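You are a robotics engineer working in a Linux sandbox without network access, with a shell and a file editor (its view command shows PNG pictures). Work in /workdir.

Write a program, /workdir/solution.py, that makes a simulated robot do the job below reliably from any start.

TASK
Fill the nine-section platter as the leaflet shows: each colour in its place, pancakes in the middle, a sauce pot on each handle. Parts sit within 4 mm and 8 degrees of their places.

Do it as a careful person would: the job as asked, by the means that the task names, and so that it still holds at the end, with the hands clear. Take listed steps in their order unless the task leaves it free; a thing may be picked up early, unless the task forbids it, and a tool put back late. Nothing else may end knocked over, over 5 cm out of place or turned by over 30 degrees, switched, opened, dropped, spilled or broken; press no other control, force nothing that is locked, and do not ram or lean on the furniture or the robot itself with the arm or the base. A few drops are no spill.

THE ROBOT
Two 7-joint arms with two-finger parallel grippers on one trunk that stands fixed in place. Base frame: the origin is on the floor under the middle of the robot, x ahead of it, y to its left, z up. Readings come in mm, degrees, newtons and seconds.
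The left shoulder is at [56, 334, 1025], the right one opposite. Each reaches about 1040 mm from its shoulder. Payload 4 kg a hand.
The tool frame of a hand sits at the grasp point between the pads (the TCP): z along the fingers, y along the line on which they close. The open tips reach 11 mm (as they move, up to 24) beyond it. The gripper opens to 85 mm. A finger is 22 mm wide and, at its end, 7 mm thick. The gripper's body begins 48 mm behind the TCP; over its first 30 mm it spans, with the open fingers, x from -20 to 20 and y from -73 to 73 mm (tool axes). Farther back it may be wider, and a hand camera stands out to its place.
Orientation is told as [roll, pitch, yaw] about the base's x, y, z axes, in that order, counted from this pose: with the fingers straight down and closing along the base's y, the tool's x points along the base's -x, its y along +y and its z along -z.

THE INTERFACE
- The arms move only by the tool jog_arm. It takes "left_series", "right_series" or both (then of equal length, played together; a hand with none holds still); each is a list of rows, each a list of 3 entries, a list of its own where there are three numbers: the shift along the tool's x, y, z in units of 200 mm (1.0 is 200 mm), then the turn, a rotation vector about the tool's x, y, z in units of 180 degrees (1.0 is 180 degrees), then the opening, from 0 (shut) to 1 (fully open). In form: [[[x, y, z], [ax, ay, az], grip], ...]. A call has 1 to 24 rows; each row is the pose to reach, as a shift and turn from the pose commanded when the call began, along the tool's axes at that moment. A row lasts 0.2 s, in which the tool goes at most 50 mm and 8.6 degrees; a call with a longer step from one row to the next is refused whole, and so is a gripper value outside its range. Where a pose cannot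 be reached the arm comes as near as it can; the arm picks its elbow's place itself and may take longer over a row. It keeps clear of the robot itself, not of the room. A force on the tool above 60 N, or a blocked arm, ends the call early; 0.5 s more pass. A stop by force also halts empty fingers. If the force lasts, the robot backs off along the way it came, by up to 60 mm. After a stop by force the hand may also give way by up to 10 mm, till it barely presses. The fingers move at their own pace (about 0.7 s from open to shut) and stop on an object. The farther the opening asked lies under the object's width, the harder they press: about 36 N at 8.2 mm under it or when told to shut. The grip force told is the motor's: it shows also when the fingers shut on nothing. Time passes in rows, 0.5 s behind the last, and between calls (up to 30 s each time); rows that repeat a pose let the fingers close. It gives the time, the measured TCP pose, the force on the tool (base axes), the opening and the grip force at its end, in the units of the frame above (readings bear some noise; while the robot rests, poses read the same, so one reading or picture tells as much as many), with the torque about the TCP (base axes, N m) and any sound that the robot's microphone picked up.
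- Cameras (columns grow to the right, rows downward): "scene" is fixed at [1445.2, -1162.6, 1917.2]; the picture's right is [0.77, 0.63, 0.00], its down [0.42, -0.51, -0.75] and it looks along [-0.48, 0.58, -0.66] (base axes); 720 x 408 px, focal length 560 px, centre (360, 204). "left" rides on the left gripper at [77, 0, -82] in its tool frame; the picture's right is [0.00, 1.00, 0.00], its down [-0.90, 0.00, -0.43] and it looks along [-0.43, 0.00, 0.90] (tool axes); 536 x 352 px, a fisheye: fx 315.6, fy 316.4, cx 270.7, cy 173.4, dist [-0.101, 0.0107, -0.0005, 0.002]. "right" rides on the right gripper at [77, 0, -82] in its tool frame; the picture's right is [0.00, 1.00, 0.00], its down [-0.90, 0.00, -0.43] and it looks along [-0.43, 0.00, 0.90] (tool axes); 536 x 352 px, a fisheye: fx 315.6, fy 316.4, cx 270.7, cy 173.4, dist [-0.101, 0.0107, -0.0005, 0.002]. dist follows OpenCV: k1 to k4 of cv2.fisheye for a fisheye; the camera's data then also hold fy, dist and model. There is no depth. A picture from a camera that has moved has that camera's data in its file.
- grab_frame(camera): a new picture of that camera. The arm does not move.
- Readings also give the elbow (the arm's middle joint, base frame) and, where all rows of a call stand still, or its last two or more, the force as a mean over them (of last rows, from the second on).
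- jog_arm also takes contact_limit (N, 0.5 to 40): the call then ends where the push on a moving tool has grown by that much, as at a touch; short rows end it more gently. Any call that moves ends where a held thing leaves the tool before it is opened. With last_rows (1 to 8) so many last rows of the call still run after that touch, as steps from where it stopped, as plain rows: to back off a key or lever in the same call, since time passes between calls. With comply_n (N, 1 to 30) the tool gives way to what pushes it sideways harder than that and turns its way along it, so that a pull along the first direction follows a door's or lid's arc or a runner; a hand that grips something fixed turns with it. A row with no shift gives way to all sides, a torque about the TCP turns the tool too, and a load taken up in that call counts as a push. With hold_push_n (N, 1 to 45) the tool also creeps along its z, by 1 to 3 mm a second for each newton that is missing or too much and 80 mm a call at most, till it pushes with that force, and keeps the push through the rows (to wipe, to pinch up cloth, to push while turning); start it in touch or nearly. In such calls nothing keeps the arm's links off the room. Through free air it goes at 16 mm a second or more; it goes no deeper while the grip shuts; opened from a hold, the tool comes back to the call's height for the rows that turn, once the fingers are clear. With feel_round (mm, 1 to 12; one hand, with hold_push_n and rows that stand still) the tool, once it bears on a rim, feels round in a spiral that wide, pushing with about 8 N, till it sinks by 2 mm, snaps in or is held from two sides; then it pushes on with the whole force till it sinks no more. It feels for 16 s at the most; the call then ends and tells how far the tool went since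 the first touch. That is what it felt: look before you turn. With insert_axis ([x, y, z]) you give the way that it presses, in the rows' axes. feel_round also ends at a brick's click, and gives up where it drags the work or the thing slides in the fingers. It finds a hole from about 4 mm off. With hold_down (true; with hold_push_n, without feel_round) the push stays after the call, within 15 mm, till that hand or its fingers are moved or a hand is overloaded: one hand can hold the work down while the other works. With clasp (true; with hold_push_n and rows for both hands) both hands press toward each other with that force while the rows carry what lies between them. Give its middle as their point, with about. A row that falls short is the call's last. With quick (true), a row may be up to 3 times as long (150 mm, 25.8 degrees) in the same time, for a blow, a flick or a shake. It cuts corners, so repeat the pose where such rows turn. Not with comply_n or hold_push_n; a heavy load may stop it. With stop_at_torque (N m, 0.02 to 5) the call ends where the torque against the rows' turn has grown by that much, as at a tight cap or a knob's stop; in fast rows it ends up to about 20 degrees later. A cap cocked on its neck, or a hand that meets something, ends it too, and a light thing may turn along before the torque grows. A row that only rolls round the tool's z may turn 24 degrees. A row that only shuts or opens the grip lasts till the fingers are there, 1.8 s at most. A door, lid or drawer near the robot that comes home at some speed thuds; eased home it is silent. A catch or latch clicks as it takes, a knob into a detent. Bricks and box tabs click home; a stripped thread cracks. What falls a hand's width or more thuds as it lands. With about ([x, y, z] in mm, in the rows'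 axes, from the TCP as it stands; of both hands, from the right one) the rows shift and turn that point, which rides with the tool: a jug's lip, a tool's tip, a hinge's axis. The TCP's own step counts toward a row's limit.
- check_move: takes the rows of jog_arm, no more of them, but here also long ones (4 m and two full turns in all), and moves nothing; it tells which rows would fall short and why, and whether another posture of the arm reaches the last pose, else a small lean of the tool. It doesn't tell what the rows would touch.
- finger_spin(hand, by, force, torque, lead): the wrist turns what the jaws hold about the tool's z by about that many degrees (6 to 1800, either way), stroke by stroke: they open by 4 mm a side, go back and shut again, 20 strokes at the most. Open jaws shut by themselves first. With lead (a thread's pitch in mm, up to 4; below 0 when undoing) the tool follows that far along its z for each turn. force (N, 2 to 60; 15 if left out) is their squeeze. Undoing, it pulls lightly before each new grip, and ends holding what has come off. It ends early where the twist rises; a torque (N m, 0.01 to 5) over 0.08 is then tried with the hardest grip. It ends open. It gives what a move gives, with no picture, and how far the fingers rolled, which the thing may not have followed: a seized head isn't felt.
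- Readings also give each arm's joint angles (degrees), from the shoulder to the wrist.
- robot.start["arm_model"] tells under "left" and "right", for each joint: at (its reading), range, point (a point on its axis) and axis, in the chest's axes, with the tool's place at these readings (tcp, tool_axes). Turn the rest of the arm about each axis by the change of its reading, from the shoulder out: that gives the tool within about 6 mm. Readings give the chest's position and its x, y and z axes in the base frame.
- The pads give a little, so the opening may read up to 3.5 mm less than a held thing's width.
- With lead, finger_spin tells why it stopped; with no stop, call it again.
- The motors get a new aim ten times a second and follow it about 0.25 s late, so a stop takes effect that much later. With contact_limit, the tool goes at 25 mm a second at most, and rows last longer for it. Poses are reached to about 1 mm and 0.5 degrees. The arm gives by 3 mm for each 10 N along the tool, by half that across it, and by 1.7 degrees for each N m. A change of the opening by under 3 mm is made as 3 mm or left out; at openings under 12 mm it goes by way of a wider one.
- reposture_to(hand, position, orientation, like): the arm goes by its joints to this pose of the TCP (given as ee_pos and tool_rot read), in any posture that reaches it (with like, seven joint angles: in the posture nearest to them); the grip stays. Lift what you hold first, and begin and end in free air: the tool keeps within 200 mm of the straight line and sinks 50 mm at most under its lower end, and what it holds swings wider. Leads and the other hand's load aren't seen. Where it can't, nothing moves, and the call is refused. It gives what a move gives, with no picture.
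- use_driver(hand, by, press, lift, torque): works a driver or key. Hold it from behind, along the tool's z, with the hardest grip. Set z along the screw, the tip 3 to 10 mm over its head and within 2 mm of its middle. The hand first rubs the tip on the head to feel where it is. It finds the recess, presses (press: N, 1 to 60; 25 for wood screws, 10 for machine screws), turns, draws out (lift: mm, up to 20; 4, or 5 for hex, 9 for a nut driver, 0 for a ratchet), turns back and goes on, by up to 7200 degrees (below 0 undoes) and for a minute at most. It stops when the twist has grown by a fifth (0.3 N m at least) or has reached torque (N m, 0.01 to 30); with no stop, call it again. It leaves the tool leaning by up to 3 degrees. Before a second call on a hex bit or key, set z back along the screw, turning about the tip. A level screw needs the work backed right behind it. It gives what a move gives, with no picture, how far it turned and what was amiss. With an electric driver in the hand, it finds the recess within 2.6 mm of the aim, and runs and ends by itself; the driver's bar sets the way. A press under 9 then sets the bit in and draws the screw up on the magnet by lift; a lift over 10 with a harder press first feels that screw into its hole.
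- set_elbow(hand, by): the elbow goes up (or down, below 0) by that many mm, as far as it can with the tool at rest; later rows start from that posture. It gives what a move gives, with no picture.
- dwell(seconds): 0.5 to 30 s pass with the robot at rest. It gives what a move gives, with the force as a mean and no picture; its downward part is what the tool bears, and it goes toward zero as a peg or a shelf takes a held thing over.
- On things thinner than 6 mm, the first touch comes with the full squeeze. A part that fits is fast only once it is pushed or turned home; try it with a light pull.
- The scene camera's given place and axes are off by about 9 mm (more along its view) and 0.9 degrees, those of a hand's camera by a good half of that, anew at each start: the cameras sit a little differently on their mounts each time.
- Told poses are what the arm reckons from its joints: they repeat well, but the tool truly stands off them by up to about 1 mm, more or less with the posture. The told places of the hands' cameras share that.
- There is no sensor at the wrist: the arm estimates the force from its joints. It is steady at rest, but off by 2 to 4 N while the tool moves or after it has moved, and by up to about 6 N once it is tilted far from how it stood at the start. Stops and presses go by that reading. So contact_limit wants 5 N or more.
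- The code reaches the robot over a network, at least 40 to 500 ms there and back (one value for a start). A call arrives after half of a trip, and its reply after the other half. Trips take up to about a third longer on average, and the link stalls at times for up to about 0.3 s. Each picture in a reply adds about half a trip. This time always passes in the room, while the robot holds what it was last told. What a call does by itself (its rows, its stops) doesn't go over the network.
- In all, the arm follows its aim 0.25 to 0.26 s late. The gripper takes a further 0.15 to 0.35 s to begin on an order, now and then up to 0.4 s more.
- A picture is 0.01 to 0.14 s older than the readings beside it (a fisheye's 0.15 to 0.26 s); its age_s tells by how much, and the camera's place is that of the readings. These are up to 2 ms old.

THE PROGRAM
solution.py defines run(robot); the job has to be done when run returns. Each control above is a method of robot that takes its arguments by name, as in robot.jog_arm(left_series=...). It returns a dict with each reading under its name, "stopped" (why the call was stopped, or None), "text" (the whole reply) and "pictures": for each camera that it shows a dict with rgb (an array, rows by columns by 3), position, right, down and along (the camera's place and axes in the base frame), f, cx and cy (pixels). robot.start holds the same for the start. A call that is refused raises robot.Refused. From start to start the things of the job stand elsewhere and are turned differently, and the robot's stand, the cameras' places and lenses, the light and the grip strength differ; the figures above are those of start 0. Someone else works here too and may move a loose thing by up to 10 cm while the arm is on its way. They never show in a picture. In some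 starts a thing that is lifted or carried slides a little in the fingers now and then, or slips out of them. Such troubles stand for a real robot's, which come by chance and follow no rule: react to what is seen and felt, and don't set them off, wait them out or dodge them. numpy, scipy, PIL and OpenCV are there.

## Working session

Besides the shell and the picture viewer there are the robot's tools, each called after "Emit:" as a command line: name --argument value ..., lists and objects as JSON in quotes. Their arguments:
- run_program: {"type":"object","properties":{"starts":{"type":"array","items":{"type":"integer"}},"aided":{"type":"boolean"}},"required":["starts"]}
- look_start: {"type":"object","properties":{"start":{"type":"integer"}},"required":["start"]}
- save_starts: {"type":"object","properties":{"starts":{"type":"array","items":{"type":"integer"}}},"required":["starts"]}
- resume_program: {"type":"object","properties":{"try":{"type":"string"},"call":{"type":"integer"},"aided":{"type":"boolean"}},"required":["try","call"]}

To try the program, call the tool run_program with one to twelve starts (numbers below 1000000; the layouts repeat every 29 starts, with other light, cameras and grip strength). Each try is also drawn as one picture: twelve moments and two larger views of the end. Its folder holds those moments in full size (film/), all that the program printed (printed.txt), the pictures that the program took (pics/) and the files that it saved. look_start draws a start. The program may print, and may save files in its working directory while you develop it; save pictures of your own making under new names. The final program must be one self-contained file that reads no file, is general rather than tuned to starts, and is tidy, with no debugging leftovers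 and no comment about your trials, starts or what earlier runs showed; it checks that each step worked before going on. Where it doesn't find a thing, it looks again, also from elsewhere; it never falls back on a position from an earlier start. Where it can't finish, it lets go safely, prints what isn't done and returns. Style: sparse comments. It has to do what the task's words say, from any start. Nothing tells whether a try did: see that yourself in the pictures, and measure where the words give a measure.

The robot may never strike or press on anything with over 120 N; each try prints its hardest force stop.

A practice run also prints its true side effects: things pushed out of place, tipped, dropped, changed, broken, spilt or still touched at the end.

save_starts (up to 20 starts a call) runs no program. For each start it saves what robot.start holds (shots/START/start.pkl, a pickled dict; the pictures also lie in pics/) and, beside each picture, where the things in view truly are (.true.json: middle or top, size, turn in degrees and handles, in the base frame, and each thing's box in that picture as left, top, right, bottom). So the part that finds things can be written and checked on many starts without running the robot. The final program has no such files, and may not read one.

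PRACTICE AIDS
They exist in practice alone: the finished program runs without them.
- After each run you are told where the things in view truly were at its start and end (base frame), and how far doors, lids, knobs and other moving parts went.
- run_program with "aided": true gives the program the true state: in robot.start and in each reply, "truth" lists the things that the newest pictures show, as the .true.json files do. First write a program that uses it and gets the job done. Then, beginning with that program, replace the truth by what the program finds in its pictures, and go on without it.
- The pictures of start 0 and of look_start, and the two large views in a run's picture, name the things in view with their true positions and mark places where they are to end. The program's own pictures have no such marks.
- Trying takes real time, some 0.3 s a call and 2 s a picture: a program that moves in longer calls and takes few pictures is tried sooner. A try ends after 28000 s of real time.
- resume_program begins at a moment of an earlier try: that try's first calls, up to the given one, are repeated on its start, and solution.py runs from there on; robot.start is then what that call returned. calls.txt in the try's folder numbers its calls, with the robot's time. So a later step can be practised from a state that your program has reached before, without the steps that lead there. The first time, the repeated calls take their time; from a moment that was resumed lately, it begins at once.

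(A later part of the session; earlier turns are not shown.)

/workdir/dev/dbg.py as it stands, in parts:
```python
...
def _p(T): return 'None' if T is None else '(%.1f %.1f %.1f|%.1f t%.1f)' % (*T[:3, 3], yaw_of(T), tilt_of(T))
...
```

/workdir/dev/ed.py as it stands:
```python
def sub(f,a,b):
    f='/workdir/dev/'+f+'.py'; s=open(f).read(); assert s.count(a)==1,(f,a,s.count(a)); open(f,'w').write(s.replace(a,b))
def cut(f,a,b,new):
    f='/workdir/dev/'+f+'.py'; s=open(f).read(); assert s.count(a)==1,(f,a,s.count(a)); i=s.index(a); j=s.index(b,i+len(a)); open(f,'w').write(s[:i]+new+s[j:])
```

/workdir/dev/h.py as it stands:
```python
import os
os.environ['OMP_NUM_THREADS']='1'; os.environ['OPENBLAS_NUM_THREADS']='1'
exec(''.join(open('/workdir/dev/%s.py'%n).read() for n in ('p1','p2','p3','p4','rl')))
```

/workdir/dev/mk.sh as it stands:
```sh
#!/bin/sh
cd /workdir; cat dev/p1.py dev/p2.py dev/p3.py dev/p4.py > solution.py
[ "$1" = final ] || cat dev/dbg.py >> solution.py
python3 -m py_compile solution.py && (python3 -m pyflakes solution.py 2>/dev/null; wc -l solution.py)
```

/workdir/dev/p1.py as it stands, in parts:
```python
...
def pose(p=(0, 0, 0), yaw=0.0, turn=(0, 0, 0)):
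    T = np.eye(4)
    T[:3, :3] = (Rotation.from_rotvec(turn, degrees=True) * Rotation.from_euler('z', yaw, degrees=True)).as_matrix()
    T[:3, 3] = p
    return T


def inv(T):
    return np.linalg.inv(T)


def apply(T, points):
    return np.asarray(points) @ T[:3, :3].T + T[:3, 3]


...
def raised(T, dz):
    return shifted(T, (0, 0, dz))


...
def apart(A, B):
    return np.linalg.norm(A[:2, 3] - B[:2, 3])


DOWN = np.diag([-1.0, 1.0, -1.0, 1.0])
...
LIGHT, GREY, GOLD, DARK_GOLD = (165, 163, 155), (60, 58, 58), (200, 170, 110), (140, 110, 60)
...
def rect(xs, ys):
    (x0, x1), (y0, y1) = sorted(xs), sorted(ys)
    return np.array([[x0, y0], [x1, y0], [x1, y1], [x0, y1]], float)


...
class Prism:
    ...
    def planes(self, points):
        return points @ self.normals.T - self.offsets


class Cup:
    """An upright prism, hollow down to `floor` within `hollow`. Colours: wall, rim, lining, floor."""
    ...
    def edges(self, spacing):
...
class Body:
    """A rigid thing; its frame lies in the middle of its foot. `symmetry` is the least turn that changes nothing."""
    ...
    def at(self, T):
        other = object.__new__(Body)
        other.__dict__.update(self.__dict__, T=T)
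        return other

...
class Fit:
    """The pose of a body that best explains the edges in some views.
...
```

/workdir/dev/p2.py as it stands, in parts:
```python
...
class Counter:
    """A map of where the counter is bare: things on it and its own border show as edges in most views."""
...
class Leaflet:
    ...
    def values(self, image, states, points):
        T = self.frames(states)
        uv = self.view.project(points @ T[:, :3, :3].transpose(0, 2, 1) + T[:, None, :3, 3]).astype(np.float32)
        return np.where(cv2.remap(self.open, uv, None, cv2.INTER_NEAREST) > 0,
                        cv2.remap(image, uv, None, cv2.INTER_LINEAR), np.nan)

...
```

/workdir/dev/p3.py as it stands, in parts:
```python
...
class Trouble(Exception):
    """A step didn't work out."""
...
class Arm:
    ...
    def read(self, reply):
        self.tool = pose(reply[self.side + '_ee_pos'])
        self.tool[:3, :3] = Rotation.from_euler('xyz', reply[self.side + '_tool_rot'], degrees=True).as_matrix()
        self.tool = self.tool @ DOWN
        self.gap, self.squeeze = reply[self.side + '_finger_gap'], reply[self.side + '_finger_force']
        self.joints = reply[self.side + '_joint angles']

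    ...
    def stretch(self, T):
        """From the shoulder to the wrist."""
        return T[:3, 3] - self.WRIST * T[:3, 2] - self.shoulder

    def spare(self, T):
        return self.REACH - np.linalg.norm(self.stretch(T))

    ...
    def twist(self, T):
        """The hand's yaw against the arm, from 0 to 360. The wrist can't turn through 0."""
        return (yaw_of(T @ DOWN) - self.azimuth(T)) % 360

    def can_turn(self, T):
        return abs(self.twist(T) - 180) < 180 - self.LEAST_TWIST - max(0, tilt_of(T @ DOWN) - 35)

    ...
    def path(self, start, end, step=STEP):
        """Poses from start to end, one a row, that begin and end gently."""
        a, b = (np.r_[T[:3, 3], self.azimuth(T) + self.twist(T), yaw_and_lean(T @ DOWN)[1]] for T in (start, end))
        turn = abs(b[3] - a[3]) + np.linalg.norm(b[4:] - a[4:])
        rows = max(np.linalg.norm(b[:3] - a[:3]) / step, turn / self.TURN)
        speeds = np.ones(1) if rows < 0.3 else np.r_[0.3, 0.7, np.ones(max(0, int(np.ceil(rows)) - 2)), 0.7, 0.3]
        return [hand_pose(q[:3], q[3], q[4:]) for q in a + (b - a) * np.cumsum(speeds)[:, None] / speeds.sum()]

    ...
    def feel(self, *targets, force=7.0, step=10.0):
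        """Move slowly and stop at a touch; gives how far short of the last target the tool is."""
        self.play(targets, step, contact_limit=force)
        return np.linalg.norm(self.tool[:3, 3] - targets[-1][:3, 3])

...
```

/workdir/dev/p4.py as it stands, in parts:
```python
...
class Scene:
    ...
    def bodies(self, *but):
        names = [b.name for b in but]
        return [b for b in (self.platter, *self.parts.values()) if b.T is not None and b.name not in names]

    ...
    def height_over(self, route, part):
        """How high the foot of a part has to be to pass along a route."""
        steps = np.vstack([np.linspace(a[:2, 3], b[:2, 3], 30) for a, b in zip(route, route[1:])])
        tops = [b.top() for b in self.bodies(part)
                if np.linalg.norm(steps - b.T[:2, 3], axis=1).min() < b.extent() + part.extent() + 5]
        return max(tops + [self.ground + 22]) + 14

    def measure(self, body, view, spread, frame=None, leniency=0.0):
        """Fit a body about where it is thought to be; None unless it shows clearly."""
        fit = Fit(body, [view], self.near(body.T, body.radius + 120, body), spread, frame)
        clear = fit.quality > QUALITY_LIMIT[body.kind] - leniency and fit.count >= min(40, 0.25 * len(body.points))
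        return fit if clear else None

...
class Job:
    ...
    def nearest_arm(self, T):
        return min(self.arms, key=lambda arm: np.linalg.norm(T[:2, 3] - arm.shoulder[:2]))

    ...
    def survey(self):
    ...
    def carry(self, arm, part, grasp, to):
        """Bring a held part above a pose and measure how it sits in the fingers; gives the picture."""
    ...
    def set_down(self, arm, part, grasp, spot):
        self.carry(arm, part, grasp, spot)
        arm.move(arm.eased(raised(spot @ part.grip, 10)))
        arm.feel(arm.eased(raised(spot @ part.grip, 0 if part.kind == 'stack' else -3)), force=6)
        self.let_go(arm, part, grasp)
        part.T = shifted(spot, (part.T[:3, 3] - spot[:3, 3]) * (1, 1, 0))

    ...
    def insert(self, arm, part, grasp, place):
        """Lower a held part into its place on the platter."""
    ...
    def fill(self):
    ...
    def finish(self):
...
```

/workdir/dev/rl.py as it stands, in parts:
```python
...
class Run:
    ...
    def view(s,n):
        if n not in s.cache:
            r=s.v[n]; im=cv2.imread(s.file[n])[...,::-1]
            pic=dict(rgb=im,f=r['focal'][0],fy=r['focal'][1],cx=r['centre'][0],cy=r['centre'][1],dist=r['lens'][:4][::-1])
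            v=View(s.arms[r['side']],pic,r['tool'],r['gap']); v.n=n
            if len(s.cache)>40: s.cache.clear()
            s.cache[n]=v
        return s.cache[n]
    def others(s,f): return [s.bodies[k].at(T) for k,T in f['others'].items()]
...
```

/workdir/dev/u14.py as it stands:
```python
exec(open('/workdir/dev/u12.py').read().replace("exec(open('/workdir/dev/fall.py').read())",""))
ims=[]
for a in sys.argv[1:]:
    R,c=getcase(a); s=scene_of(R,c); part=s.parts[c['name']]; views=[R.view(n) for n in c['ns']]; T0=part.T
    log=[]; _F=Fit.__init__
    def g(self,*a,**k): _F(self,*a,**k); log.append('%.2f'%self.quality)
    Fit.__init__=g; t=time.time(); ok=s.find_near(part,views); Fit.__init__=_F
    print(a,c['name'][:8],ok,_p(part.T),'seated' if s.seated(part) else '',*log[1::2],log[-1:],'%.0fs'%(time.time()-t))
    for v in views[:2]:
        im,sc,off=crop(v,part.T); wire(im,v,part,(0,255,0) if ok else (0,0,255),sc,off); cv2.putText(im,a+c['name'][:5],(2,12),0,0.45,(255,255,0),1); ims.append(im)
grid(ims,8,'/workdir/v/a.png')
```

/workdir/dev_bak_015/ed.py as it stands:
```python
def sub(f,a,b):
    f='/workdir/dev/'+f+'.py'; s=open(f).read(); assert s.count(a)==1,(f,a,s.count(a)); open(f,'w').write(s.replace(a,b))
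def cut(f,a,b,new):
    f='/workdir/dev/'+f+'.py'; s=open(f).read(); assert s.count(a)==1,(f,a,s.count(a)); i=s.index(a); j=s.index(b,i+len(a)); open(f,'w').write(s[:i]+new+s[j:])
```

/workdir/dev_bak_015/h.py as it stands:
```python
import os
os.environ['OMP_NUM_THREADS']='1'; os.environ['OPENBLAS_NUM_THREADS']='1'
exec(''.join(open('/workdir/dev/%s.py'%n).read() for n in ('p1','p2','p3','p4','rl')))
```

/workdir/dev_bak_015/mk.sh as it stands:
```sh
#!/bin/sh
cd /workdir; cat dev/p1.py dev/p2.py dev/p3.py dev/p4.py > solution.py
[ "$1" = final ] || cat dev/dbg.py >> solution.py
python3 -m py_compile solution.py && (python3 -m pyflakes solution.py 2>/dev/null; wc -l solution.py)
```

```bash
cd /workdir && cat > dev/u17.py <<'E'
exec(open('/workdir/dev/h.py').read())
tot=low=0
for d in sorted(glob.glob('/workdir/runs/01[6-9]_*')):
    R=Run(os.path.basename(d))
    for f in R.fits:
        if f['name']!='platter': continue
        tot+=1
        if f['q']>=0.85: continue
        low+=1
        v=R.view(f['n']); v.arm.mount=f['mount']
        g=Fit(R.bodies['platter'].at(f['T0']),[v],R.others(f),[6,6,1.5,0.15,0.15,3])
        if g.quality>max(f['q']+0.05,0.6) and apart(g.T,f['T'])>1.5:
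            print(os.path.basename(d),f['n'],'q%.2f n%d'%(f['q'],f['count']),_p(f['T']),'-> q%.2f n%d'%(g.quality,g.count),_p(g.T))
print(tot,low)
E
python3 dev/u17.py
```

```text
017_start45 265 q0.64 n95 (681.5 -55.7 851.3|-67.6 t0.0) -> q0.87 n97 (683.3 -63.0 851.2|-68.0 t0.0)
017_start45 267 q0.57 n107 (681.6 -57.7 851.8|-67.6 t0.0) -> q0.82 n126 (683.1 -63.6 851.4|-68.0 t0.0)
017_start45 271 q0.49 n66 (681.4 -57.4 851.4|-67.6 t0.0) -> q0.72 n78 (683.3 -64.6 851.5|-68.1 t0.0)
017_start45 276 q0.29 n62 (683.3 -59.5 851.3|-67.8 t0.0) -> q0.79 n54 (683.3 -63.6 851.1|-67.9 t0.0)
017_start45 278 q0.66 n65 (682.2 -58.4 851.3|-67.6 t0.0) -> q0.85 n85 (683.3 -63.5 851.5|-68.0 t0.0)
017_start515 188 q0.36 n297 (477.8 178.0 849.1|18.6 t0.0) -> q0.92 n314 (471.1 183.8 850.1|14.7 t0.0)
017_start515 267 q0.39 n74 (426.7 241.7 850.4|-6.5 t0.0) -> q0.74 n111 (425.3 225.8 851.0|-9.1 t0.0)
017_start515 269 q0.33 n80 (423.7 240.1 851.8|-6.6 t0.0) -> q0.61 n105 (421.4 231.2 851.0|-8.8 t0.0)
017_start515 278 q0.30 n204 (424.7 238.0 851.1|-5.8 t0.0) -> q0.85 n231 (425.6 225.1 850.7|-9.3 t0.0)
017_start515 309 q0.36 n80 (426.7 224.6 850.8|-9.0 t0.0) -> q0.79 n107 (425.3 211.3 851.1|-11.4 t0.0)
017_start515 318 q0.41 n83 (426.7 209.4 850.8|-11.1 t0.0) -> q0.80 n108 (424.8 197.0 851.1|-13.7 t0.0)
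017_start515 344 q0.25 n112 (423.7 194.6 851.1|-13.9 t0.0) -> q0.74 n119 (424.1 182.5 851.0|-16.1 t0.0)
017_start515 346 q0.31 n156 (423.7 195.0 851.1|-14.1 t0.0) -> q0.75 n179 (424.5 182.2 851.1|-16.1 t0.0)
017_start515 353 q0.28 n110 (423.1 180.5 851.6|-16.2 t0.0) -> q0.74 n117 (423.3 168.5 851.3|-18.9 t0.0)
017_start515 355 q0.27 n157 (423.9 180.7 851.6|-16.2 t0.0) -> q0.73 n183 (423.5 168.2 851.2|-19.0 t0.0)
017_start515 355 q0.67 n145 (422.6 165.1 848.4|-18.1 t0.0) -> q0.73 n151 (423.2 167.6 849.8|-19.1 t0.0)
017_start515 378 q0.32 n74 (423.2 167.2 851.3|-18.8 t0.0) -> q0.78 n111 (422.2 154.7 851.1|-21.5 t0.0)
017_start515 389 q0.36 n199 (422.2 166.3 851.1|-18.1 t0.0) -> q0.83 n239 (421.8 154.4 850.6|-21.7 t0.0)
017_start515 403 q0.32 n80 (422.6 153.5 850.8|-21.2 t0.0) -> q0.77 n105 (419.2 141.5 851.1|-24.8 t0.0)
017_start515 405 q0.34 n113 (420.7 154.4 851.2|-21.8 t0.0) -> q0.66 n154 (419.5 140.9 851.1|-24.9 t0.0)
017_start515 414 q0.35 n204 (419.9 151.8 850.9|-20.8 t0.0) -> q0.85 n238 (419.3 140.7 850.6|-24.9 t0.0)
017_start515 447 q0.28 n108 (419.6 139.4 850.8|-24.4 t0.0) -> q0.74 n119 (416.0 127.8 850.9|-28.3 t0.0)
017_start515 449 q0.29 n154 (417.7 140.5 851.2|-24.7 t0.0) -> q0.72 n187 (416.3 127.3 850.9|-28.4 t0.0)
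017_start515 456 q0.25 n107 (416.8 126.7 851.1|-28.0 t0.0) -> q0.76 n121 (411.7 114.9 851.0|-32.0 t0.0)
017_start515 458 q0.23 n152 (415.5 127.0 851.2|-28.4 t0.0) -> q0.72 n182 (411.7 114.6 851.2|-32.0 t0.0)
017_start515 482 q0.37 n70 (410.8 114.3 851.6|-31.8 t0.0) -> q0.81 n106 (406.2 103.0 851.0|-36.1 t0.0)
017_start515 484 q0.36 n80 (410.8 114.5 851.6|-32.0 t0.0) -> q0.65 n116 (406.0 103.3 851.4|-36.1 t0.0)
017_start515 493 q0.39 n179 (410.9 113.2 850.7|-31.2 t0.0) -> q0.89 n240 (405.9 102.6 850.7|-36.3 t0.0)
017_start515 510 q0.25 n109 (405.7 103.0 850.2|-36.4 t0.0) -> q0.85 n91 (400.2 90.7 849.9|-39.9 t0.0)
017_start515 512 q0.43 n146 (405.6 101.4 850.7|-36.0 t0.0) -> q0.74 n134 (400.4 91.1 850.3|-39.8 t0.0)
017_start515 519 q0.27 n111 (398.6 90.7 849.9|-40.2 t0.0) -> q0.85 n96 (392.7 78.1 850.0|-43.7 t0.0)
017_start515 521 q0.40 n146 (398.9 89.4 850.4|-39.6 t0.0) -> q0.70 n139 (393.2 79.2 850.4|-43.4 t0.0)
017_start515 549 q0.27 n96 (392.7 77.8 850.1|-43.8 t0.0) -> q0.89 n75 (385.4 67.2 850.5|-47.6 t0.0)
017_start515 551 q0.38 n127 (392.1 77.5 850.2|-43.8 t0.0) -> q0.69 n120 (385.3 67.5 850.7|-47.6 t0.0)
017_start515 562 q0.49 n181 (391.7 75.5 849.7|-42.8 t0.0) -> q0.85 n243 (384.5 66.6 850.8|-48.0 t0.0)
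1090 428
```

```bash
cd /workdir && cat > /tmp/e.py <<'E'
import sys; sys.path.insert(0,'/workdir/dev')
from ed import sub
sub('p4','''        fit = self.measure(self.platter, view, [slack, slack, 1.5, 0.15, 0.15, 0.5 * slack])
        if fit:
''','''        fit = self.measure(self.platter, view, [slack, slack, 1.5, 0.15, 0.15, 0.5 * slack])
        if fit is None or fit.quality < 0.85:
            wider = self.measure(self.platter, view, [6, 6, 1.5, 0.15, 0.15, 3])
            if wider and wider.quality > (fit.quality if fit else 0.6) + 0.08:
                fit = wider
        if fit:
''')
sub('p4','''        for arm, end, yaw, lean in itertools.product(self.arms, (0, 180), (0, 180), (0, 8, -8)):
            grip = (pose(yaw=end) @ pose((130, 0, 1.0 + 0.12 * abs(lean)), yaw) @ pose(turn=(0, lean, 0)) @ DOWN
''','''        low = -0.2 - 0.7 * min(self.failures['handle'], 2)
        for arm, end, yaw, lean in itertools.product(self.arms, (0, 180), (0, 180), (0, 8, -8)):
            grip = (pose(yaw=end) @ pose((130, 0, low + 0.12 * abs(lean)), yaw) @ pose(turn=(0, lean, 0)) @ DOWN
''')
sub('p4','''            if not 50 < arm.gap < 63:
                raise Trouble('the grip missed the handle')
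''','''            if not 58 < arm.gap < 64:
                self.failures['handle'] += 1
                raise Trouble("the grip missed the handle's edges")
''')
sub('p4',"short = arm.feel(raised(T @ grip, 0.6), force=18)","short = arm.feel(raised(T @ grip, 0.8), force=18)")
sub('p4','''        except Trouble:
            self.failures[arm, grasp] += 1
''','''        except Exception:
            self.failures[arm, grasp] += 1
''')
sub('p4','''            except Trouble as trouble:
                troubles += 1
''','''            except Exception as trouble:
                troubles += 1
''')
sub('p4','''    except Trouble as trouble:
        print(trouble)
    job.finish()''','''    except Exception as trouble:
        print(trouble)
    job.finish()''')
sub('dbg','''_run = run
''','''_print = print
def print(*a, **k):
    if a and isinstance(a[0], Exception) and not isinstance(a[0], Trouble): _print('UNEXPECTED', _tb.format_exc(), file=_F); _print('UNEXPECTED')
    _print(*a, **k)
_run = run
''')
E
python3 /tmp/e.py && dev/mk.sh && awk 'length>120{print FILENAME":"FNR": "length}' dev/p[1-4].py
cat > dev/unused.py <<'E'
import ast,collections,re
src=''.join(open('/workdir/dev/p%d.py'%k).read() for k in (1,2,3,4)); t=ast.parse(src)
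cnt=collections.Counter(re.findall(r'[A-Za-z_]\w*',src))
print('once:',sorted({n.name for n in ast.walk(t) if isinstance(n,(ast.FunctionDef,ast.ClassDef)) and cnt[n.name]<2}|{n.id for n in ast.walk(t) if isinstance(n,ast.Name) and cnt[n.id]<2 and isinstance(n.ctx,ast.Store)}|{n.attr for n in ast.walk(t) if isinstance(n,ast.Attribute) and isinstance(n.ctx,ast.Store) and cnt[n.attr]<2}|{a.asname or a.name for n in ast.walk(t) if isinstance(n,(ast.Import,ast.ImportFrom)) for a in n.names if cnt[a.asname or a.name]<2}))
loads={n.attr for n in ast.walk(t) if isinstance(n,ast.Attribute) and isinstance(n.ctx,ast.Load)}
print('attrs never read:',{n.attr for n in ast.walk(t) if isinstance(n,ast.Attribute) and isinstance(n.ctx,ast.Store)}-loads)
for f in ast.walk(t):
    if isinstance(f,ast.FunctionDef):
        ld={n.id for n in ast.walk(f) if isinstance(n,ast.Name) and isinstance(n.ctx,ast.Load)}
        st={n.id for n in ast.walk(f) if isinstance(n,ast.Name) and isinstance(n.ctx,ast.Store)}|{a.arg for a in f.args.args}
        if st-ld-{'_','self'}: print(f.name,st-ld-{'_','self'})
E
python3 dev/unused.py
```

```text
1956 solution.py
dev/p1.py:436: 121
dev/p2.py:126: 123
dev/p2.py:195: 121
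dev/p2.py:217: 122
dev/p2.py:218: 123
dev/p2.py:229: 124
dev/p2.py:239: 122
dev/p2.py:333: 123
dev/p4.py:385: 121
dev/p4.py:515: 121
dev/p4.py:651: 121
dev/p4.py:686: 123
once: ['run']
attrs never read: set()
carry {'grasp'}
```

```bash
cd /workdir && cat > /tmp/e.py <<'E'
import sys; sys.path.insert(0,'/workdir/dev')
from ed import sub
sub('p1','''            foreseen = (slope * (change / contrast[:, None])[:, None]).sum(2) / np.minimum(0.5 * contrast, 0.35)[:, None]
''','''            foreseen = (slope * change[:, None]).sum(2) / (contrast * np.minimum(0.5 * contrast, 0.35))[:, None]
''')
sub('p2','''            seen = (cv2.remap(free, uv, None, cv2.INTER_NEAREST) > 0) & (np.hypot(*offset.T[:2]).T < -1.3 * offset[..., 2])
''','''            steep = np.hypot(offset[..., 0], offset[..., 1]) < -1.3 * offset[..., 2]
            seen = (cv2.remap(free, uv, None, cv2.INTER_NEAREST) > 0) & steep
''')
sub('p2','''"""Poses, however tilted, in which the part would rest on what is there, by how well they account for stray edges."""''',
 '''"""Poses, however tilted, in which the part would rest on what is there, by how well they explain stray edges."""''')
sub('p2','''            facing = np.einsum('ni,nij->nj', trace.origin - p, R) @ outer.normals.T > outer.offsets - outer.normals @ core
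            total += (strength[bins, pixels[..., 1], pixels[..., 0]] * (shown & (facing @ bounds > 0))).mean(1) / len(maps)
''','''            facing = outer.planes(np.einsum('ni,nij->nj', trace.origin - p, R) + core) > 0
            shown &= facing @ bounds > 0
            total += (strength[bins, pixels[..., 1], pixels[..., 0]] * shown).mean(1) / len(maps)
''')
sub('p2','''    for width, keep, brood, shift in ((11, 1000, 1, 0), (9, 300, 40, 4), (7, 100, 80, 3), (5, 40, 150, 2), (3, 40, 200, 1)):
''','''    rounds = (11, 1000, 1, 0), (9, 300, 40, 4), (7, 100, 80, 3), (5, 40, 150, 2), (3, 40, 200, 1)
    for width, keep, brood, shift in rounds:
''')
sub('p2','''        if all(np.abs(outer.planes(apply(inv(other) @ T, local + core)).max(1)).mean() > 1.5 for other in found.values()):
''','''        if all(np.abs(outer.planes(apply(inv(U) @ T, local + core)).max(1)).mean() > 1.5 for U in found.values()):
''')
sub('p2','''        cups = [Cup(rect((-213, 213), (-135, 168)), -8, 4, [LIGHT]), Cup(rect((-130, 130), (-135, 100)), -130, 0, [LIGHT])]
        return Body('leaflet', 'leaflet', cups, spacing=0, T=self.T)''','''        sheet = Cup(rect((-213, 213), (-135, 168)), -8, 4, [LIGHT])
        stand = Cup(rect((-130, 130), (-135, 100)), -130, 0, [LIGHT])
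        return Body('leaflet', 'leaflet', [sheet, stand], spacing=0, T=self.T)''')
sub('p4','''            spare = arm.spare(raised(tool, 48)) if seat else min(arm.spare(tool) + 12, arm.spare(raised(tool, 70)) + 28)
''','''            spare = arm.spare(raised(tool, 48)) if seat else min(arm.spare(tool) + 12, arm.spare(raised(tool, 70)) + 28)
''')
sub('p4','''                options.append((0.3 * max(0, 40 - spare) + ((arm.twist(tool) - 180) / 90) ** 4 + 8 * tool[2, 1] ** 2, T))
''','''                strain = 0.3 * max(0, 40 - spare) + ((arm.twist(tool) - 180) / 90) ** 4 + 8 * tool[2, 1] ** 2
                options.append((strain, T))
''')
sub('p4','''            foot = scene.height_over([arm.tool] + route, part) + 30 * (to[:3, 2] @ part.T[:3, 2] < 0.8 or to[2, 2] < 0.8)
''','''            tumbles = to[:3, 2] @ part.T[:3, 2] < 0.8 or to[2, 2] < 0.8
            foot = scene.height_over([arm.tool] + route, part) + 30 * tumbles
''')
sub('p4','''                spare = {arm: arm.REACH - np.linalg.norm(arm.stretch(tool) + np.c_[shifts, 0 * shifts[:, 0]], axis=1)
                         + (40 if part.kind == 'pot' else 0) for arm in self.arms}
                total += 150 * (spare[self.nearest_arm(part.T)] < margin) + 3000 * (np.maximum(*spare.values()) < margin)
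''','''                short = {arm: np.linalg.norm(arm.stretch(tool) + np.c_[shifts, 0 * shifts[:, 0]], axis=1)
                         > arm.REACH - margin + (40 if part.kind == 'pot' else 0) for arm in self.arms}
                total += 150 * short[self.nearest_arm(part.T)] + 3000 * (short[self.left] & short[self.right])
''')
sub('p4','''            if spare > 3 and all(arm.can_turn(tool) and abs(arm.twist(tool) - arm.twist(tools[0])) < 90 for tool in tools):
''','''            twist = arm.twist(tools[0])
            if spare > 3 and all(arm.can_turn(tool) and abs(arm.twist(tool) - twist) < 90 for tool in tools):
''')
sub('p4','''                options.append((abs(lean) + 0.3 * max(0, 40 - spare) + 3 * max(0, 10 - room)
                                + ((arm.twist(tools[0]) - 180) / 90) ** 4, arm, grip))
''','''                cost = abs(lean) + 0.3 * max(0, 40 - spare) + 3 * max(0, 10 - room) + ((twist - 180) / 90) ** 4
                options.append((cost, arm, grip))
''')
sub('p4','def carry(self, arm, part, grasp, to):','def carry(self, arm, part, to):')
sub('p4','self.carry(arm, part, grasp, spot)','self.carry(arm, part, spot)')
sub('p4','self.carry(arm, part, grasp, above)','self.carry(arm, part, above)')
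sub('inject',"fr.f_locals['grasp']","_sys._getframe(2).f_locals['grasp']")
sub('p4','''                    self.set_down(arm, part, grasp, spot)
        except Trouble as trouble:
            print(trouble)
        if part.held:''','''                    self.set_down(arm, part, grasp, spot)
        except Exception as trouble:
            print(trouble)
        if part.held:''')
sub('p4','''        job.survey()
        job.fill()
''','''        try:
            job.survey()
        except Trouble as trouble:
            print(trouble)
            job.survey()
        job.fill()
''')
E
python3 /tmp/e.py && dev/mk.sh && awk 'length>120{print FILENAME":"FNR": "length}' dev/p[1-4].py; python3 dev/unused.py; python3 dev/u14.py 7:515:78 4:82:210 4:30:267 4:30:360
```

```text
1967 solution.py
once: ['run']
attrs never read: set()
7:515:78 red cabb True (628.1 -12.9 877.4|41.1 t89.9)  0.75 0.75 0.75 ['0.75'] 7s
4:82:210 egg whit True (600.0 186.4 878.7|76.9 t89.9)  0.79 0.79 0.79 ['0.79'] 7s
4:30:267 mushroom True (621.2 -49.9 885.5|25.6 t51.3)  0.75 0.74 0.75 ['0.75'] 6s
4:30:360 red pepp True (668.3 -102.2 871.8|125.8 t89.6)  0.82 0.83 ['0.83'] 6s
```

Emit:
run_program --starts '[45,855,886,917,948,979]'

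```text
start 45: the program ran to its end; ended at 529 s after 270 calls; force stops 0; side effects: none; picture: runs/020_start45/film.png
truly, at the start (base frame, mm): lacquer platter middle [722.0, -61.0, 861.0], turned -87.0 degrees; cucumber dish middle [739.0, -415.0, 871.0], turned 92.0 degrees; egg yolk dish middle [653.0, -415.0, 871.0], turned -89.0 degrees; beef dish middle [653.0, -320.0, 871.0], turned -90.0 degrees; egg white dish middle [703.0, 390.0, 871.0], turned 97.0 degrees; red pepper dish middle [739.0, -510.0, 871.0], turned -87.0 degrees; mushroom dish middle [653.0, -510.0, 871.0], turned -94.0 degrees; carrot dish middle [618.0, 379.0, 871.0], turned 100.0 degrees; red cabbage dish middle [739.0, -320.0, 871.0], turned -90.0 degrees; eight-sided dish middle [736.0, 197.0, 877.0], turned -83.0 degrees; pancake stack middle [722.0, 313.0, 867.0], turned -83.0 degrees; mustard pot middle [656.0, 241.0, 868.0], turned 71.0 degrees; soy sauce pot middle [651.0, 169.0, 868.0], turned 70.0 degrees; small cream tray middle [673.0, 290.0, 856.0], turned -83.0 degrees
truly, at the end (base frame, mm): lacquer platter middle [722.0, -61.0, 861.0], turned -86.0 degrees; cucumber dish middle [781.0, -57.0, 872.0], turned -87.0 degrees; egg yolk dish middle [761.0, -16.0, 872.0], turned -42.0 degrees; beef dish middle [717.0, -1.0, 872.0], turned 4.0 degrees; egg white dish middle [677.0, -21.0, 872.0], turned 49.0 degrees; red pepper dish middle [662.0, -64.0, 872.0], turned 94.0 degrees; mushroom dish middle [682.0, -105.0, 872.0], turned 139.0 degrees; carrot dish middle [725.0, -119.0, 872.0], turned -177.0 degrees; red cabbage dish middle [766.0, -100.0, 872.0], turned -132.0 degrees; eight-sided dish middle [722.0, -59.0, 878.0], turned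 -86.0 degrees; pancake stack middle [723.0, -60.0, 898.0], turned -108.0 degrees; mustard pot middle [713.0, 61.0, 869.0], turned 15.0 degrees; soy sauce pot middle [730.0, -181.0, 869.0], turned 13.0 degrees; small green tray middle [696.0, -415.0, 856.0], turned -90.0 degrees; small cream tray middle [673.0, 290.0, 856.0], turned -83.0 degrees
truly, parts that move: camping stove knob turns from 0 (shut) to 150 (open) degrees: 0 at the start, 0 to 0 on the way, 0 at the end; canister lever turns from 0 (shut) to 45 (open) degrees: 0 at the start, 0 to 0 on the way, 0 at the end; middle island drawer slides from 0 (shut) to 359 (open) mm: 0 at the start, 0 to 0 on the way, 0 at the end; left island drawer slides from 0 (shut) to 359 (open) mm: 0 at the start, 0 to 0 on the way, 0 at the end; rice cooker cook button slides from 0 (shut) to 3 (open) mm: -0 at the start, -0 to -0 on the way, -0 at the end; rice cooker cancel button slides from 0 (shut) to 3 (open) mm: -0 at the start, -0 to -0 on the way, -0 at the end; kitchen scale tare button slides from 0 (shut) to 2 (open) mm: -0 at the start, -0 to -0 on the way, -0 at the end
The platter is filled.

start 855: the program ran to its end; ended at 569 s after 282 calls; force stops 0; side effects: none; picture: runs/020_start855/film.png
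truly, at the start (base frame, mm): lacquer platter middle [649.0, 18.0, 861.0], turned 160.0 degrees; cucumber dish middle [722.0, -287.0, 871.0], turned 96.0 degrees; egg yolk dish middle [636.0, -293.0, 871.0], turned -85.0 degrees; beef dish middle [629.0, -198.0, 871.0], turned -85.0 degrees; egg white dish middle [718.0, 503.0, 871.0], turned 94.0 degrees; red pepper dish middle [728.0, -381.0, 871.0], turned -82.0 degrees; mushroom dish middle [643.0, -388.0, 871.0], turned -89.0 degrees; carrot dish middle [632.0, 496.0, 871.0], turned 97.0 degrees; red cabbage dish middle [715.0, -192.0, 871.0], turned -85.0 degrees; eight-sided dish middle [740.0, 309.0, 877.0], turned -86.0 degrees; pancake stack middle [733.0, 424.0, 867.0], turned -86.0 degrees; mustard pot middle [677.0, 295.0, 868.0], turned -177.0 degrees; soy sauce pot middle [633.0, 413.0, 868.0], turned -86.0 degrees; leaflet middle [673.0, -675.0, 983.0], turned -90.0 degrees
truly, at the end (base frame, mm): lacquer platter middle [650.0, 17.0, 861.0], turned 160.0 degrees; cucumber dish middle [629.0, -38.0, 872.0], turned 159.0 degrees; egg yolk dish middle [675.0, -37.0, 872.0], turned -155.0 degrees; beef dish middle [705.0, -3.0, 872.0], turned -110.0 degrees; egg white dish middle [704.0, 42.0, 872.0], turned -65.0 degrees; red pepper dish middle [670.0, 73.0, 872.0], turned -21.0 degrees; mushroom dish middle [625.0, 71.0, 872.0], turned 24.0 degrees; carrot dish middle [595.0, 38.0, 872.0], turned 70.0 degrees; red cabbage dish middle [597.0, -7.0, 872.0], turned 115.0 degrees; eight-sided dish middle [650.0, 18.0, 878.0], turned -110.0 degrees; pancake stack middle [649.0, 18.0, 898.0], turned -151.0 degrees; mustard pot middle [763.0, -24.0, 869.0], turned 168.0 degrees; soy sauce pot middle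 [536.0, 60.0, 869.0], turned -136.0 degrees; leaflet middle [673.0, -675.0, 983.0], turned -90.0 degrees; small cream tray middle [682.0, 405.0, 856.0], turned -86.0 degrees; small green tray middle [679.0, -290.0, 856.0], turned -86.0 degrees
truly, parts that move: right island drawer slides from 0 (shut) to 359 (open) mm: 0 at the start, 0 to 0 on the way, 0 at the end; camping stove knob turns from 0 (shut) to 150 (open) degrees: 0 at the start, 0 to 0 on the way, 0 at the end; canister lever turns from 0 (shut) to 45 (open) degrees: 0 at the start, 0 to 0 on the way, 0 at the end; kitchen scale tare button slides from 0 (shut) to 2 (open) mm: -0 at the start, -0 to -0 on the way, -0 at the end; middle island drawer slides from 0 (shut) to 359 (open) mm: 0 at the start, 0 to 0 on the way, 0 at the end; left island drawer slides from 0 (shut) to 359 (open) mm: 0 at the start, 0 to 0 on the way, 0 at the end; rice cooker cook button slides from 0 (shut) to 3 (open) mm: -0 at the start, -0 to -0 on the way, -0 at the end; rice cooker cancel button slides from 0 (shut) to 3 (open) mm: -0 at the start, -0 to -0 on the way, -0 at the end
red cabbage: the fingers met something
The platter is filled.

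start 886: the program ran to its end; ended at 602 s after 271 calls; force stops 0; side effects: none; picture: runs/020_start886/film.png
truly, at the start (base frame, mm): lacquer platter middle [722.0, -61.0, 861.0], turned -87.0 degrees; cucumber dish middle [739.0, -415.0, 871.0], turned 92.0 degrees; egg yolk dish middle [653.0, -415.0, 871.0], turned -89.0 degrees; beef dish middle [653.0, -320.0, 871.0], turned -90.0 degrees; egg white dish middle [703.0, 390.0, 871.0], turned 97.0 degrees; red pepper dish middle [739.0, -510.0, 871.0], turned -87.0 degrees; mushroom dish middle [653.0, -510.0, 871.0], turned -94.0 degrees; carrot dish middle [618.0, 379.0, 871.0], turned 100.0 degrees; red cabbage dish middle [739.0, -320.0, 871.0], turned -90.0 degrees; eight-sided dish middle [736.0, 197.0, 877.0], turned -83.0 degrees; pancake stack middle [722.0, 313.0, 867.0], turned -83.0 degrees; mustard pot middle [656.0, 241.0, 868.0], turned 71.0 degrees; soy sauce pot middle [651.0, 169.0, 868.0], turned 70.0 degrees; small green tray middle [696.0, -415.0, 856.0], turned -90.0 degrees; middle island drawer middle [564.0, -250.0, 713.0], slid to 0.0 (shut 0.0, open 359.0); small cream tray middle [673.0, 290.0, 856.0], turned -83.0 degrees
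truly, at the end (base frame, mm): lacquer platter middle [723.0, -61.0, 861.0], turned -86.0 degrees; cucumber dish middle [782.0, -58.0, 872.0], turned -86.0 degrees; egg yolk dish middle [763.0, -17.0, 872.0], turned -41.0 degrees; beef dish middle [719.0, -2.0, 872.0], turned 4.0 degrees; egg white dish middle [679.0, -23.0, 872.0], turned 49.0 degrees; red pepper dish middle [664.0, -65.0, 872.0], turned 94.0 degrees; mushroom dish middle [684.0, -106.0, 872.0], turned 139.0 degrees; carrot dish middle [727.0, -120.0, 872.0], turned -176.0 degrees; red cabbage dish middle [768.0, -100.0, 872.0], turned -131.0 degrees; eight-sided dish middle [723.0, -62.0, 878.0], turned -176.0 degrees; pancake stack middle [723.0, -61.0, 898.0], turned -137.0 degrees; mustard pot middle [714.0, 60.0, 869.0], turned 16.0 degrees; soy sauce pot middle [732.0, -182.0, 869.0], turned 13.0 degrees; small green tray middle [696.0, -415.0, 856.0], turned -90.0 degrees; small cream tray middle [673.0, 290.0, 856.0], turned -83.0 degrees
truly, parts that move: middle island drawer slides from 0 (shut) to 359 (open) mm: 0 at the start, 0 to 0 on the way, 0 at the end; camping stove knob turns from 0 (shut) to 150 (open) degrees: 0 at the start, 0 to 0 on the way, 0 at the end; canister lever turns from 0 (shut) to 45 (open) degrees: 0 at the start, 0 to 0 on the way, 0 at the end; left island drawer slides from 0 (shut) to 359 (open) mm: 0 at the start, 0 to 0 on the way, 0 at the end; rice cooker cook button slides from 0 (shut) to 3 (open) mm: -0 at the start, -0 to -0 on the way, -0 at the end; rice cooker cancel button slides from 0 (shut) to 3 (open) mm: -0 at the start, -0 to -0 on the way, -0 at the end; kitchen scale tare button slides from 0 (shut) to 2 (open) mm: -0 at the start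, -0 to -0 on the way, -0 at the end
The platter is filled.

start 917: the program ran to its end; ended at 594 s after 299 calls; force stops 0; side effects: none; picture: runs/020_start917/film.png
truly, at the start (base frame, mm): lacquer platter middle [631.0, 43.0, 861.0], turned -62.0 degrees; cucumber dish middle [739.0, -315.0, 871.0], turned 92.0 degrees; egg yolk dish middle [653.0, -315.0, 871.0], turned -89.0 degrees; beef dish middle [653.0, -220.0, 871.0], turned -90.0 degrees; egg white dish middle [721.0, 497.0, 871.0], turned 93.0 degrees; red pepper dish middle [729.0, -403.0, 871.0], turned -98.0 degrees; mushroom dish middle [653.0, -410.0, 871.0], turned -94.0 degrees; carrot dish middle [635.0, 493.0, 871.0], turned 96.0 degrees; red cabbage dish middle [739.0, -220.0, 871.0], turned -90.0 degrees; eight-sided dish middle [740.0, 303.0, 877.0], turned -87.0 degrees; pancake stack middle [734.0, 419.0, 867.0], turned -87.0 degrees; mustard pot middle [647.0, 311.0, 868.0], turned -109.0 degrees; soy sauce pot middle [618.0, 412.0, 868.0], turned -95.0 degrees; leaflet middle [696.0, -682.0, 983.0], turned -90.0 degrees
truly, at the end (base frame, mm): lacquer platter middle [633.0, 43.0, 861.0], turned -63.0 degrees; cucumber dish middle [581.0, 16.0, 872.0], turned 117.0 degrees; egg yolk dish middle [614.0, -14.0, 872.0], turned 162.0 degrees; beef dish middle [660.0, -10.0, 872.0], turned -154.0 degrees; egg white dish middle [690.0, 24.0, 872.0], turned -108.0 degrees; red pepper dish middle [686.0, 69.0, 872.0], turned -63.0 degrees; mushroom dish middle [652.0, 98.0, 872.0], turned -18.0 degrees; carrot dish middle [607.0, 96.0, 872.0], turned 27.0 degrees; red cabbage dish middle [577.0, 61.0, 872.0], turned 72.0 degrees; eight-sided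 dish middle [634.0, 43.0, 878.0], turned -109.0 degrees; pancake stack middle [633.0, 43.0, 898.0], turned -150.0 degrees; mustard pot middle [688.0, -65.0, 869.0], turned -157.0 degrees; soy sauce pot middle [579.0, 151.0, 869.0], turned -157.0 degrees; leaflet middle [696.0, -682.0, 983.0], turned -90.0 degrees; small cream tray middle [683.0, 400.0, 856.0], turned -87.0 degrees; small green tray middle [696.0, -315.0, 856.0], turned -90.0 degrees
truly, parts that move: right island drawer slides from 0 (shut) to 359 (open) mm: 0 at the start, 0 to 0 on the way, 0 at the end; kitchen scale tare button slides from 0 (shut) to 2 (open) mm: -0 at the start, -0 to -0 on the way, -0 at the end; camping stove knob turns from 0 (shut) to 150 (open) degrees: 0 at the start, 0 to 0 on the way, 0 at the end; canister lever turns from 0 (shut) to 45 (open) degrees: 0 at the start, 0 to 0 on the way, 0 at the end; middle island drawer slides from 0 (shut) to 359 (open) mm: 0 at the start, 0 to 0 on the way, 0 at the end; left island drawer slides from 0 (shut) to 359 (open) mm: 0 at the start, 0 to 0 on the way, 0 at the end; rice cooker cook button slides from 0 (shut) to 3 (open) mm: -0 at the start, -0 to -0 on the way, -0 at the end; rice cooker cancel button slides from 0 (shut) to 3 (open) mm: -0 at the start, -0 to -0 on the way, -0 at the end
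egg white: the fingers met something
The platter is filled.

start 948: the program ran to its end; ended at 539 s after 273 calls; force stops 0; side effects: none; picture: runs/020_start948/film.png
truly, at the start (base frame, mm): lacquer platter middle [702.0, 78.0, 861.0], turned 83.0 degrees; cucumber dish middle [728.0, -302.0, 871.0], turned 90.0 degrees; egg yolk dish middle [642.0, -299.0, 871.0], turned -91.0 degrees; beef dish middle [644.0, -205.0, 871.0], turned -91.0 degrees; egg white dish middle [726.0, 496.0, 871.0], turned 86.0 degrees; red pepper dish middle [725.0, -397.0, 871.0], turned -88.0 degrees; mushroom dish middle [639.0, -394.0, 871.0], turned -95.0 degrees; carrot dish middle [640.0, 502.0, 871.0], turned 89.0 degrees; red cabbage dish middle [730.0, -207.0, 871.0], turned -91.0 degrees; eight-sided dish middle [721.0, 301.0, 877.0], turned -94.0 degrees; pancake stack middle [730.0, 417.0, 867.0], turned -94.0 degrees; mustard pot middle [648.0, 345.0, 868.0], turned 33.0 degrees; soy sauce pot middle [630.0, 419.0, 868.0], turned -94.0 degrees; small cream tray middle [677.0, 404.0, 856.0], turned -94.0 degrees
truly, at the end (base frame, mm): lacquer platter middle [703.0, 78.0, 861.0], turned 83.0 degrees; cucumber dish middle [644.0, 85.0, 872.0], turned 83.0 degrees; egg yolk dish middle [656.0, 42.0, 872.0], turned 128.0 degrees; beef dish middle [694.0, 19.0, 872.0], turned 173.0 degrees; egg white dish middle [739.0, 31.0, 872.0], turned -142.0 degrees; red pepper dish middle [762.0, 71.0, 872.0], turned -97.0 degrees; mushroom dish middle [749.0, 114.0, 872.0], turned -52.0 degrees; carrot dish middle [710.0, 136.0, 872.0], turned -7.0 degrees; red cabbage dish middle [666.0, 125.0, 872.0], turned 38.0 degrees; eight-sided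 dish middle [703.0, 78.0, 878.0], turned -52.0 degrees; pancake stack middle [701.0, 79.0, 898.0], turned -146.0 degrees; mustard pot middle [688.0, -42.0, 869.0], turned -49.0 degrees; soy sauce pot middle [718.0, 199.0, 869.0], turned 170.0 degrees; small cream tray middle [677.0, 404.0, 856.0], turned -94.0 degrees; leaflet middle [696.0, -682.0, 983.0], turned -90.0 degrees; small green tray middle [685.0, -301.0, 856.0], turned -92.0 degrees
truly, parts that move: kitchen scale tare button slides from 0 (shut) to 2 (open) mm: -0 at the start, -0 to -0 on the way, -0 at the end; camping stove knob turns from 0 (shut) to 150 (open) degrees: 0 at the start, 0 to 0 on the way, 0 at the end; canister lever turns from 0 (shut) to 45 (open) degrees: 0 at the start, 0 to 0 on the way, 0 at the end; middle island drawer slides from 0 (shut) to 359 (open) mm: 0 at the start, 0 to 0 on the way, 0 at the end; left island drawer slides from 0 (shut) to 359 (open) mm: 0 at the start, 0 to 0 on the way, 0 at the end; rice cooker cook button slides from 0 (shut) to 3 (open) mm: -0 at the start, -0 to -0 on the way, -0 at the end; rice cooker cancel button slides from 0 (shut) to 3 (open) mm: -0 at the start, -0 to -0 on the way, -0 at the end
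red pepper: not between the fingers
The platter is filled.

start 979: the program ran to its end; ended at 597 s after 262 calls; force stops 0; side effects: none; picture: runs/020_start979/film.png
truly, at the start (base frame, mm): lacquer platter middle [630.0, 36.0, 861.0], turned 14.0 degrees; cucumber dish middle [739.0, -315.0, 871.0], turned 92.0 degrees; egg yolk dish middle [653.0, -315.0, 871.0], turned -89.0 degrees; beef dish middle [653.0, -220.0, 871.0], turned -90.0 degrees; egg white dish middle [700.0, 498.0, 871.0], turned 93.0 degrees; red pepper dish middle [739.0, -410.0, 871.0], turned -87.0 degrees; mushroom dish middle [653.0, -410.0, 871.0], turned -94.0 degrees; carrot dish middle [614.0, 492.0, 871.0], turned 96.0 degrees; red cabbage dish middle [739.0, -220.0, 871.0], turned -90.0 degrees; eight-sided dish middle [707.0, 300.0, 877.0], turned 92.0 degrees; pancake stack middle [714.0, 419.0, 867.0], turned -86.0 degrees; mustard pot middle [670.0, 361.0, 868.0], turned -86.0 degrees; soy sauce pot middle [613.0, 361.0, 868.0], turned -90.0 degrees; middle island drawer middle [564.0, -150.0, 713.0], slid to 0.0 (shut 0.0, open 359.0); small green tray middle [696.0, -315.0, 856.0], turned -90.0 degrees; canister lever middle [829.0, -63.0, 912.0], turned to 0.0 degrees (shut 0.0, open 45.0)
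truly, at the end (base frame, mm): lacquer platter middle [630.0, 38.0, 861.0], turned 14.0 degrees; cucumber dish middle [616.0, 95.0, 872.0], turned 14.0 degrees; egg yolk dish middle [580.0, 69.0, 872.0], turned 59.0 degrees; beef dish middle [572.0, 24.0, 872.0], turned 105.0 degrees; egg white dish middle [599.0, -13.0, 872.0], turned 149.0 degrees; red pepper dish middle [645.0, -20.0, 872.0], turned -166.0 degrees; mushroom dish middle [681.0, 7.0, 872.0], turned -121.0 degrees; carrot dish middle [687.0, 51.0, 872.0], turned -76.0 degrees; red cabbage dish middle [661.0, 88.0, 872.0], turned -31.0 degrees; eight-sided dish middle [630.0, 38.0, 878.0], turned -31.0 degrees; pancake stack middle [629.0, 38.0, 898.0], turned -132.0 degrees; mustard pot middle [512.0, 8.0, 869.0], turned -88.0 degrees; soy sauce pot middle [747.0, 67.0, 869.0], turned -91.0 degrees; small cream tray middle [663.0, 400.0, 856.0], turned -86.0 degrees; leaflet middle [696.0, -682.0, 983.0], turned -90.0 degrees; small green tray middle [696.0, -315.0, 856.0], turned -90.0 degrees
truly, parts that move: middle island drawer slides from 0 (shut) to 359 (open) mm: 0 at the start, 0 to 0 on the way, 0 at the end; canister lever turns from 0 (shut) to 45 (open) degrees: 0 at the start, 0 to 0 on the way, 0 at the end; right island drawer slides from 0 (shut) to 359 (open) mm: 0 at the start, 0 to 0 on the way, 0 at the end; camping stove knob turns from 0 (shut) to 150 (open) degrees: 0 at the start, 0 to 0 on the way, 0 at the end; kitchen scale tare button slides from 0 (shut) to 2 (open) mm: -0 at the start, -0 to -0 on the way, -0 at the end; left island drawer slides from 0 (shut) to 359 (open) mm: 0 at the start, 0 to 0 on the way, 0 at the end; rice cooker cook button slides from 0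 (shut) to 3 (open) mm: -0 at the start, -0 to -0 on the way, -0 at the end; rice cooker cancel button slides from 0 (shut) to 3 (open) mm: -0 at the start, -0 to -0 on the way, -0 at the end
The platter is filled.
```

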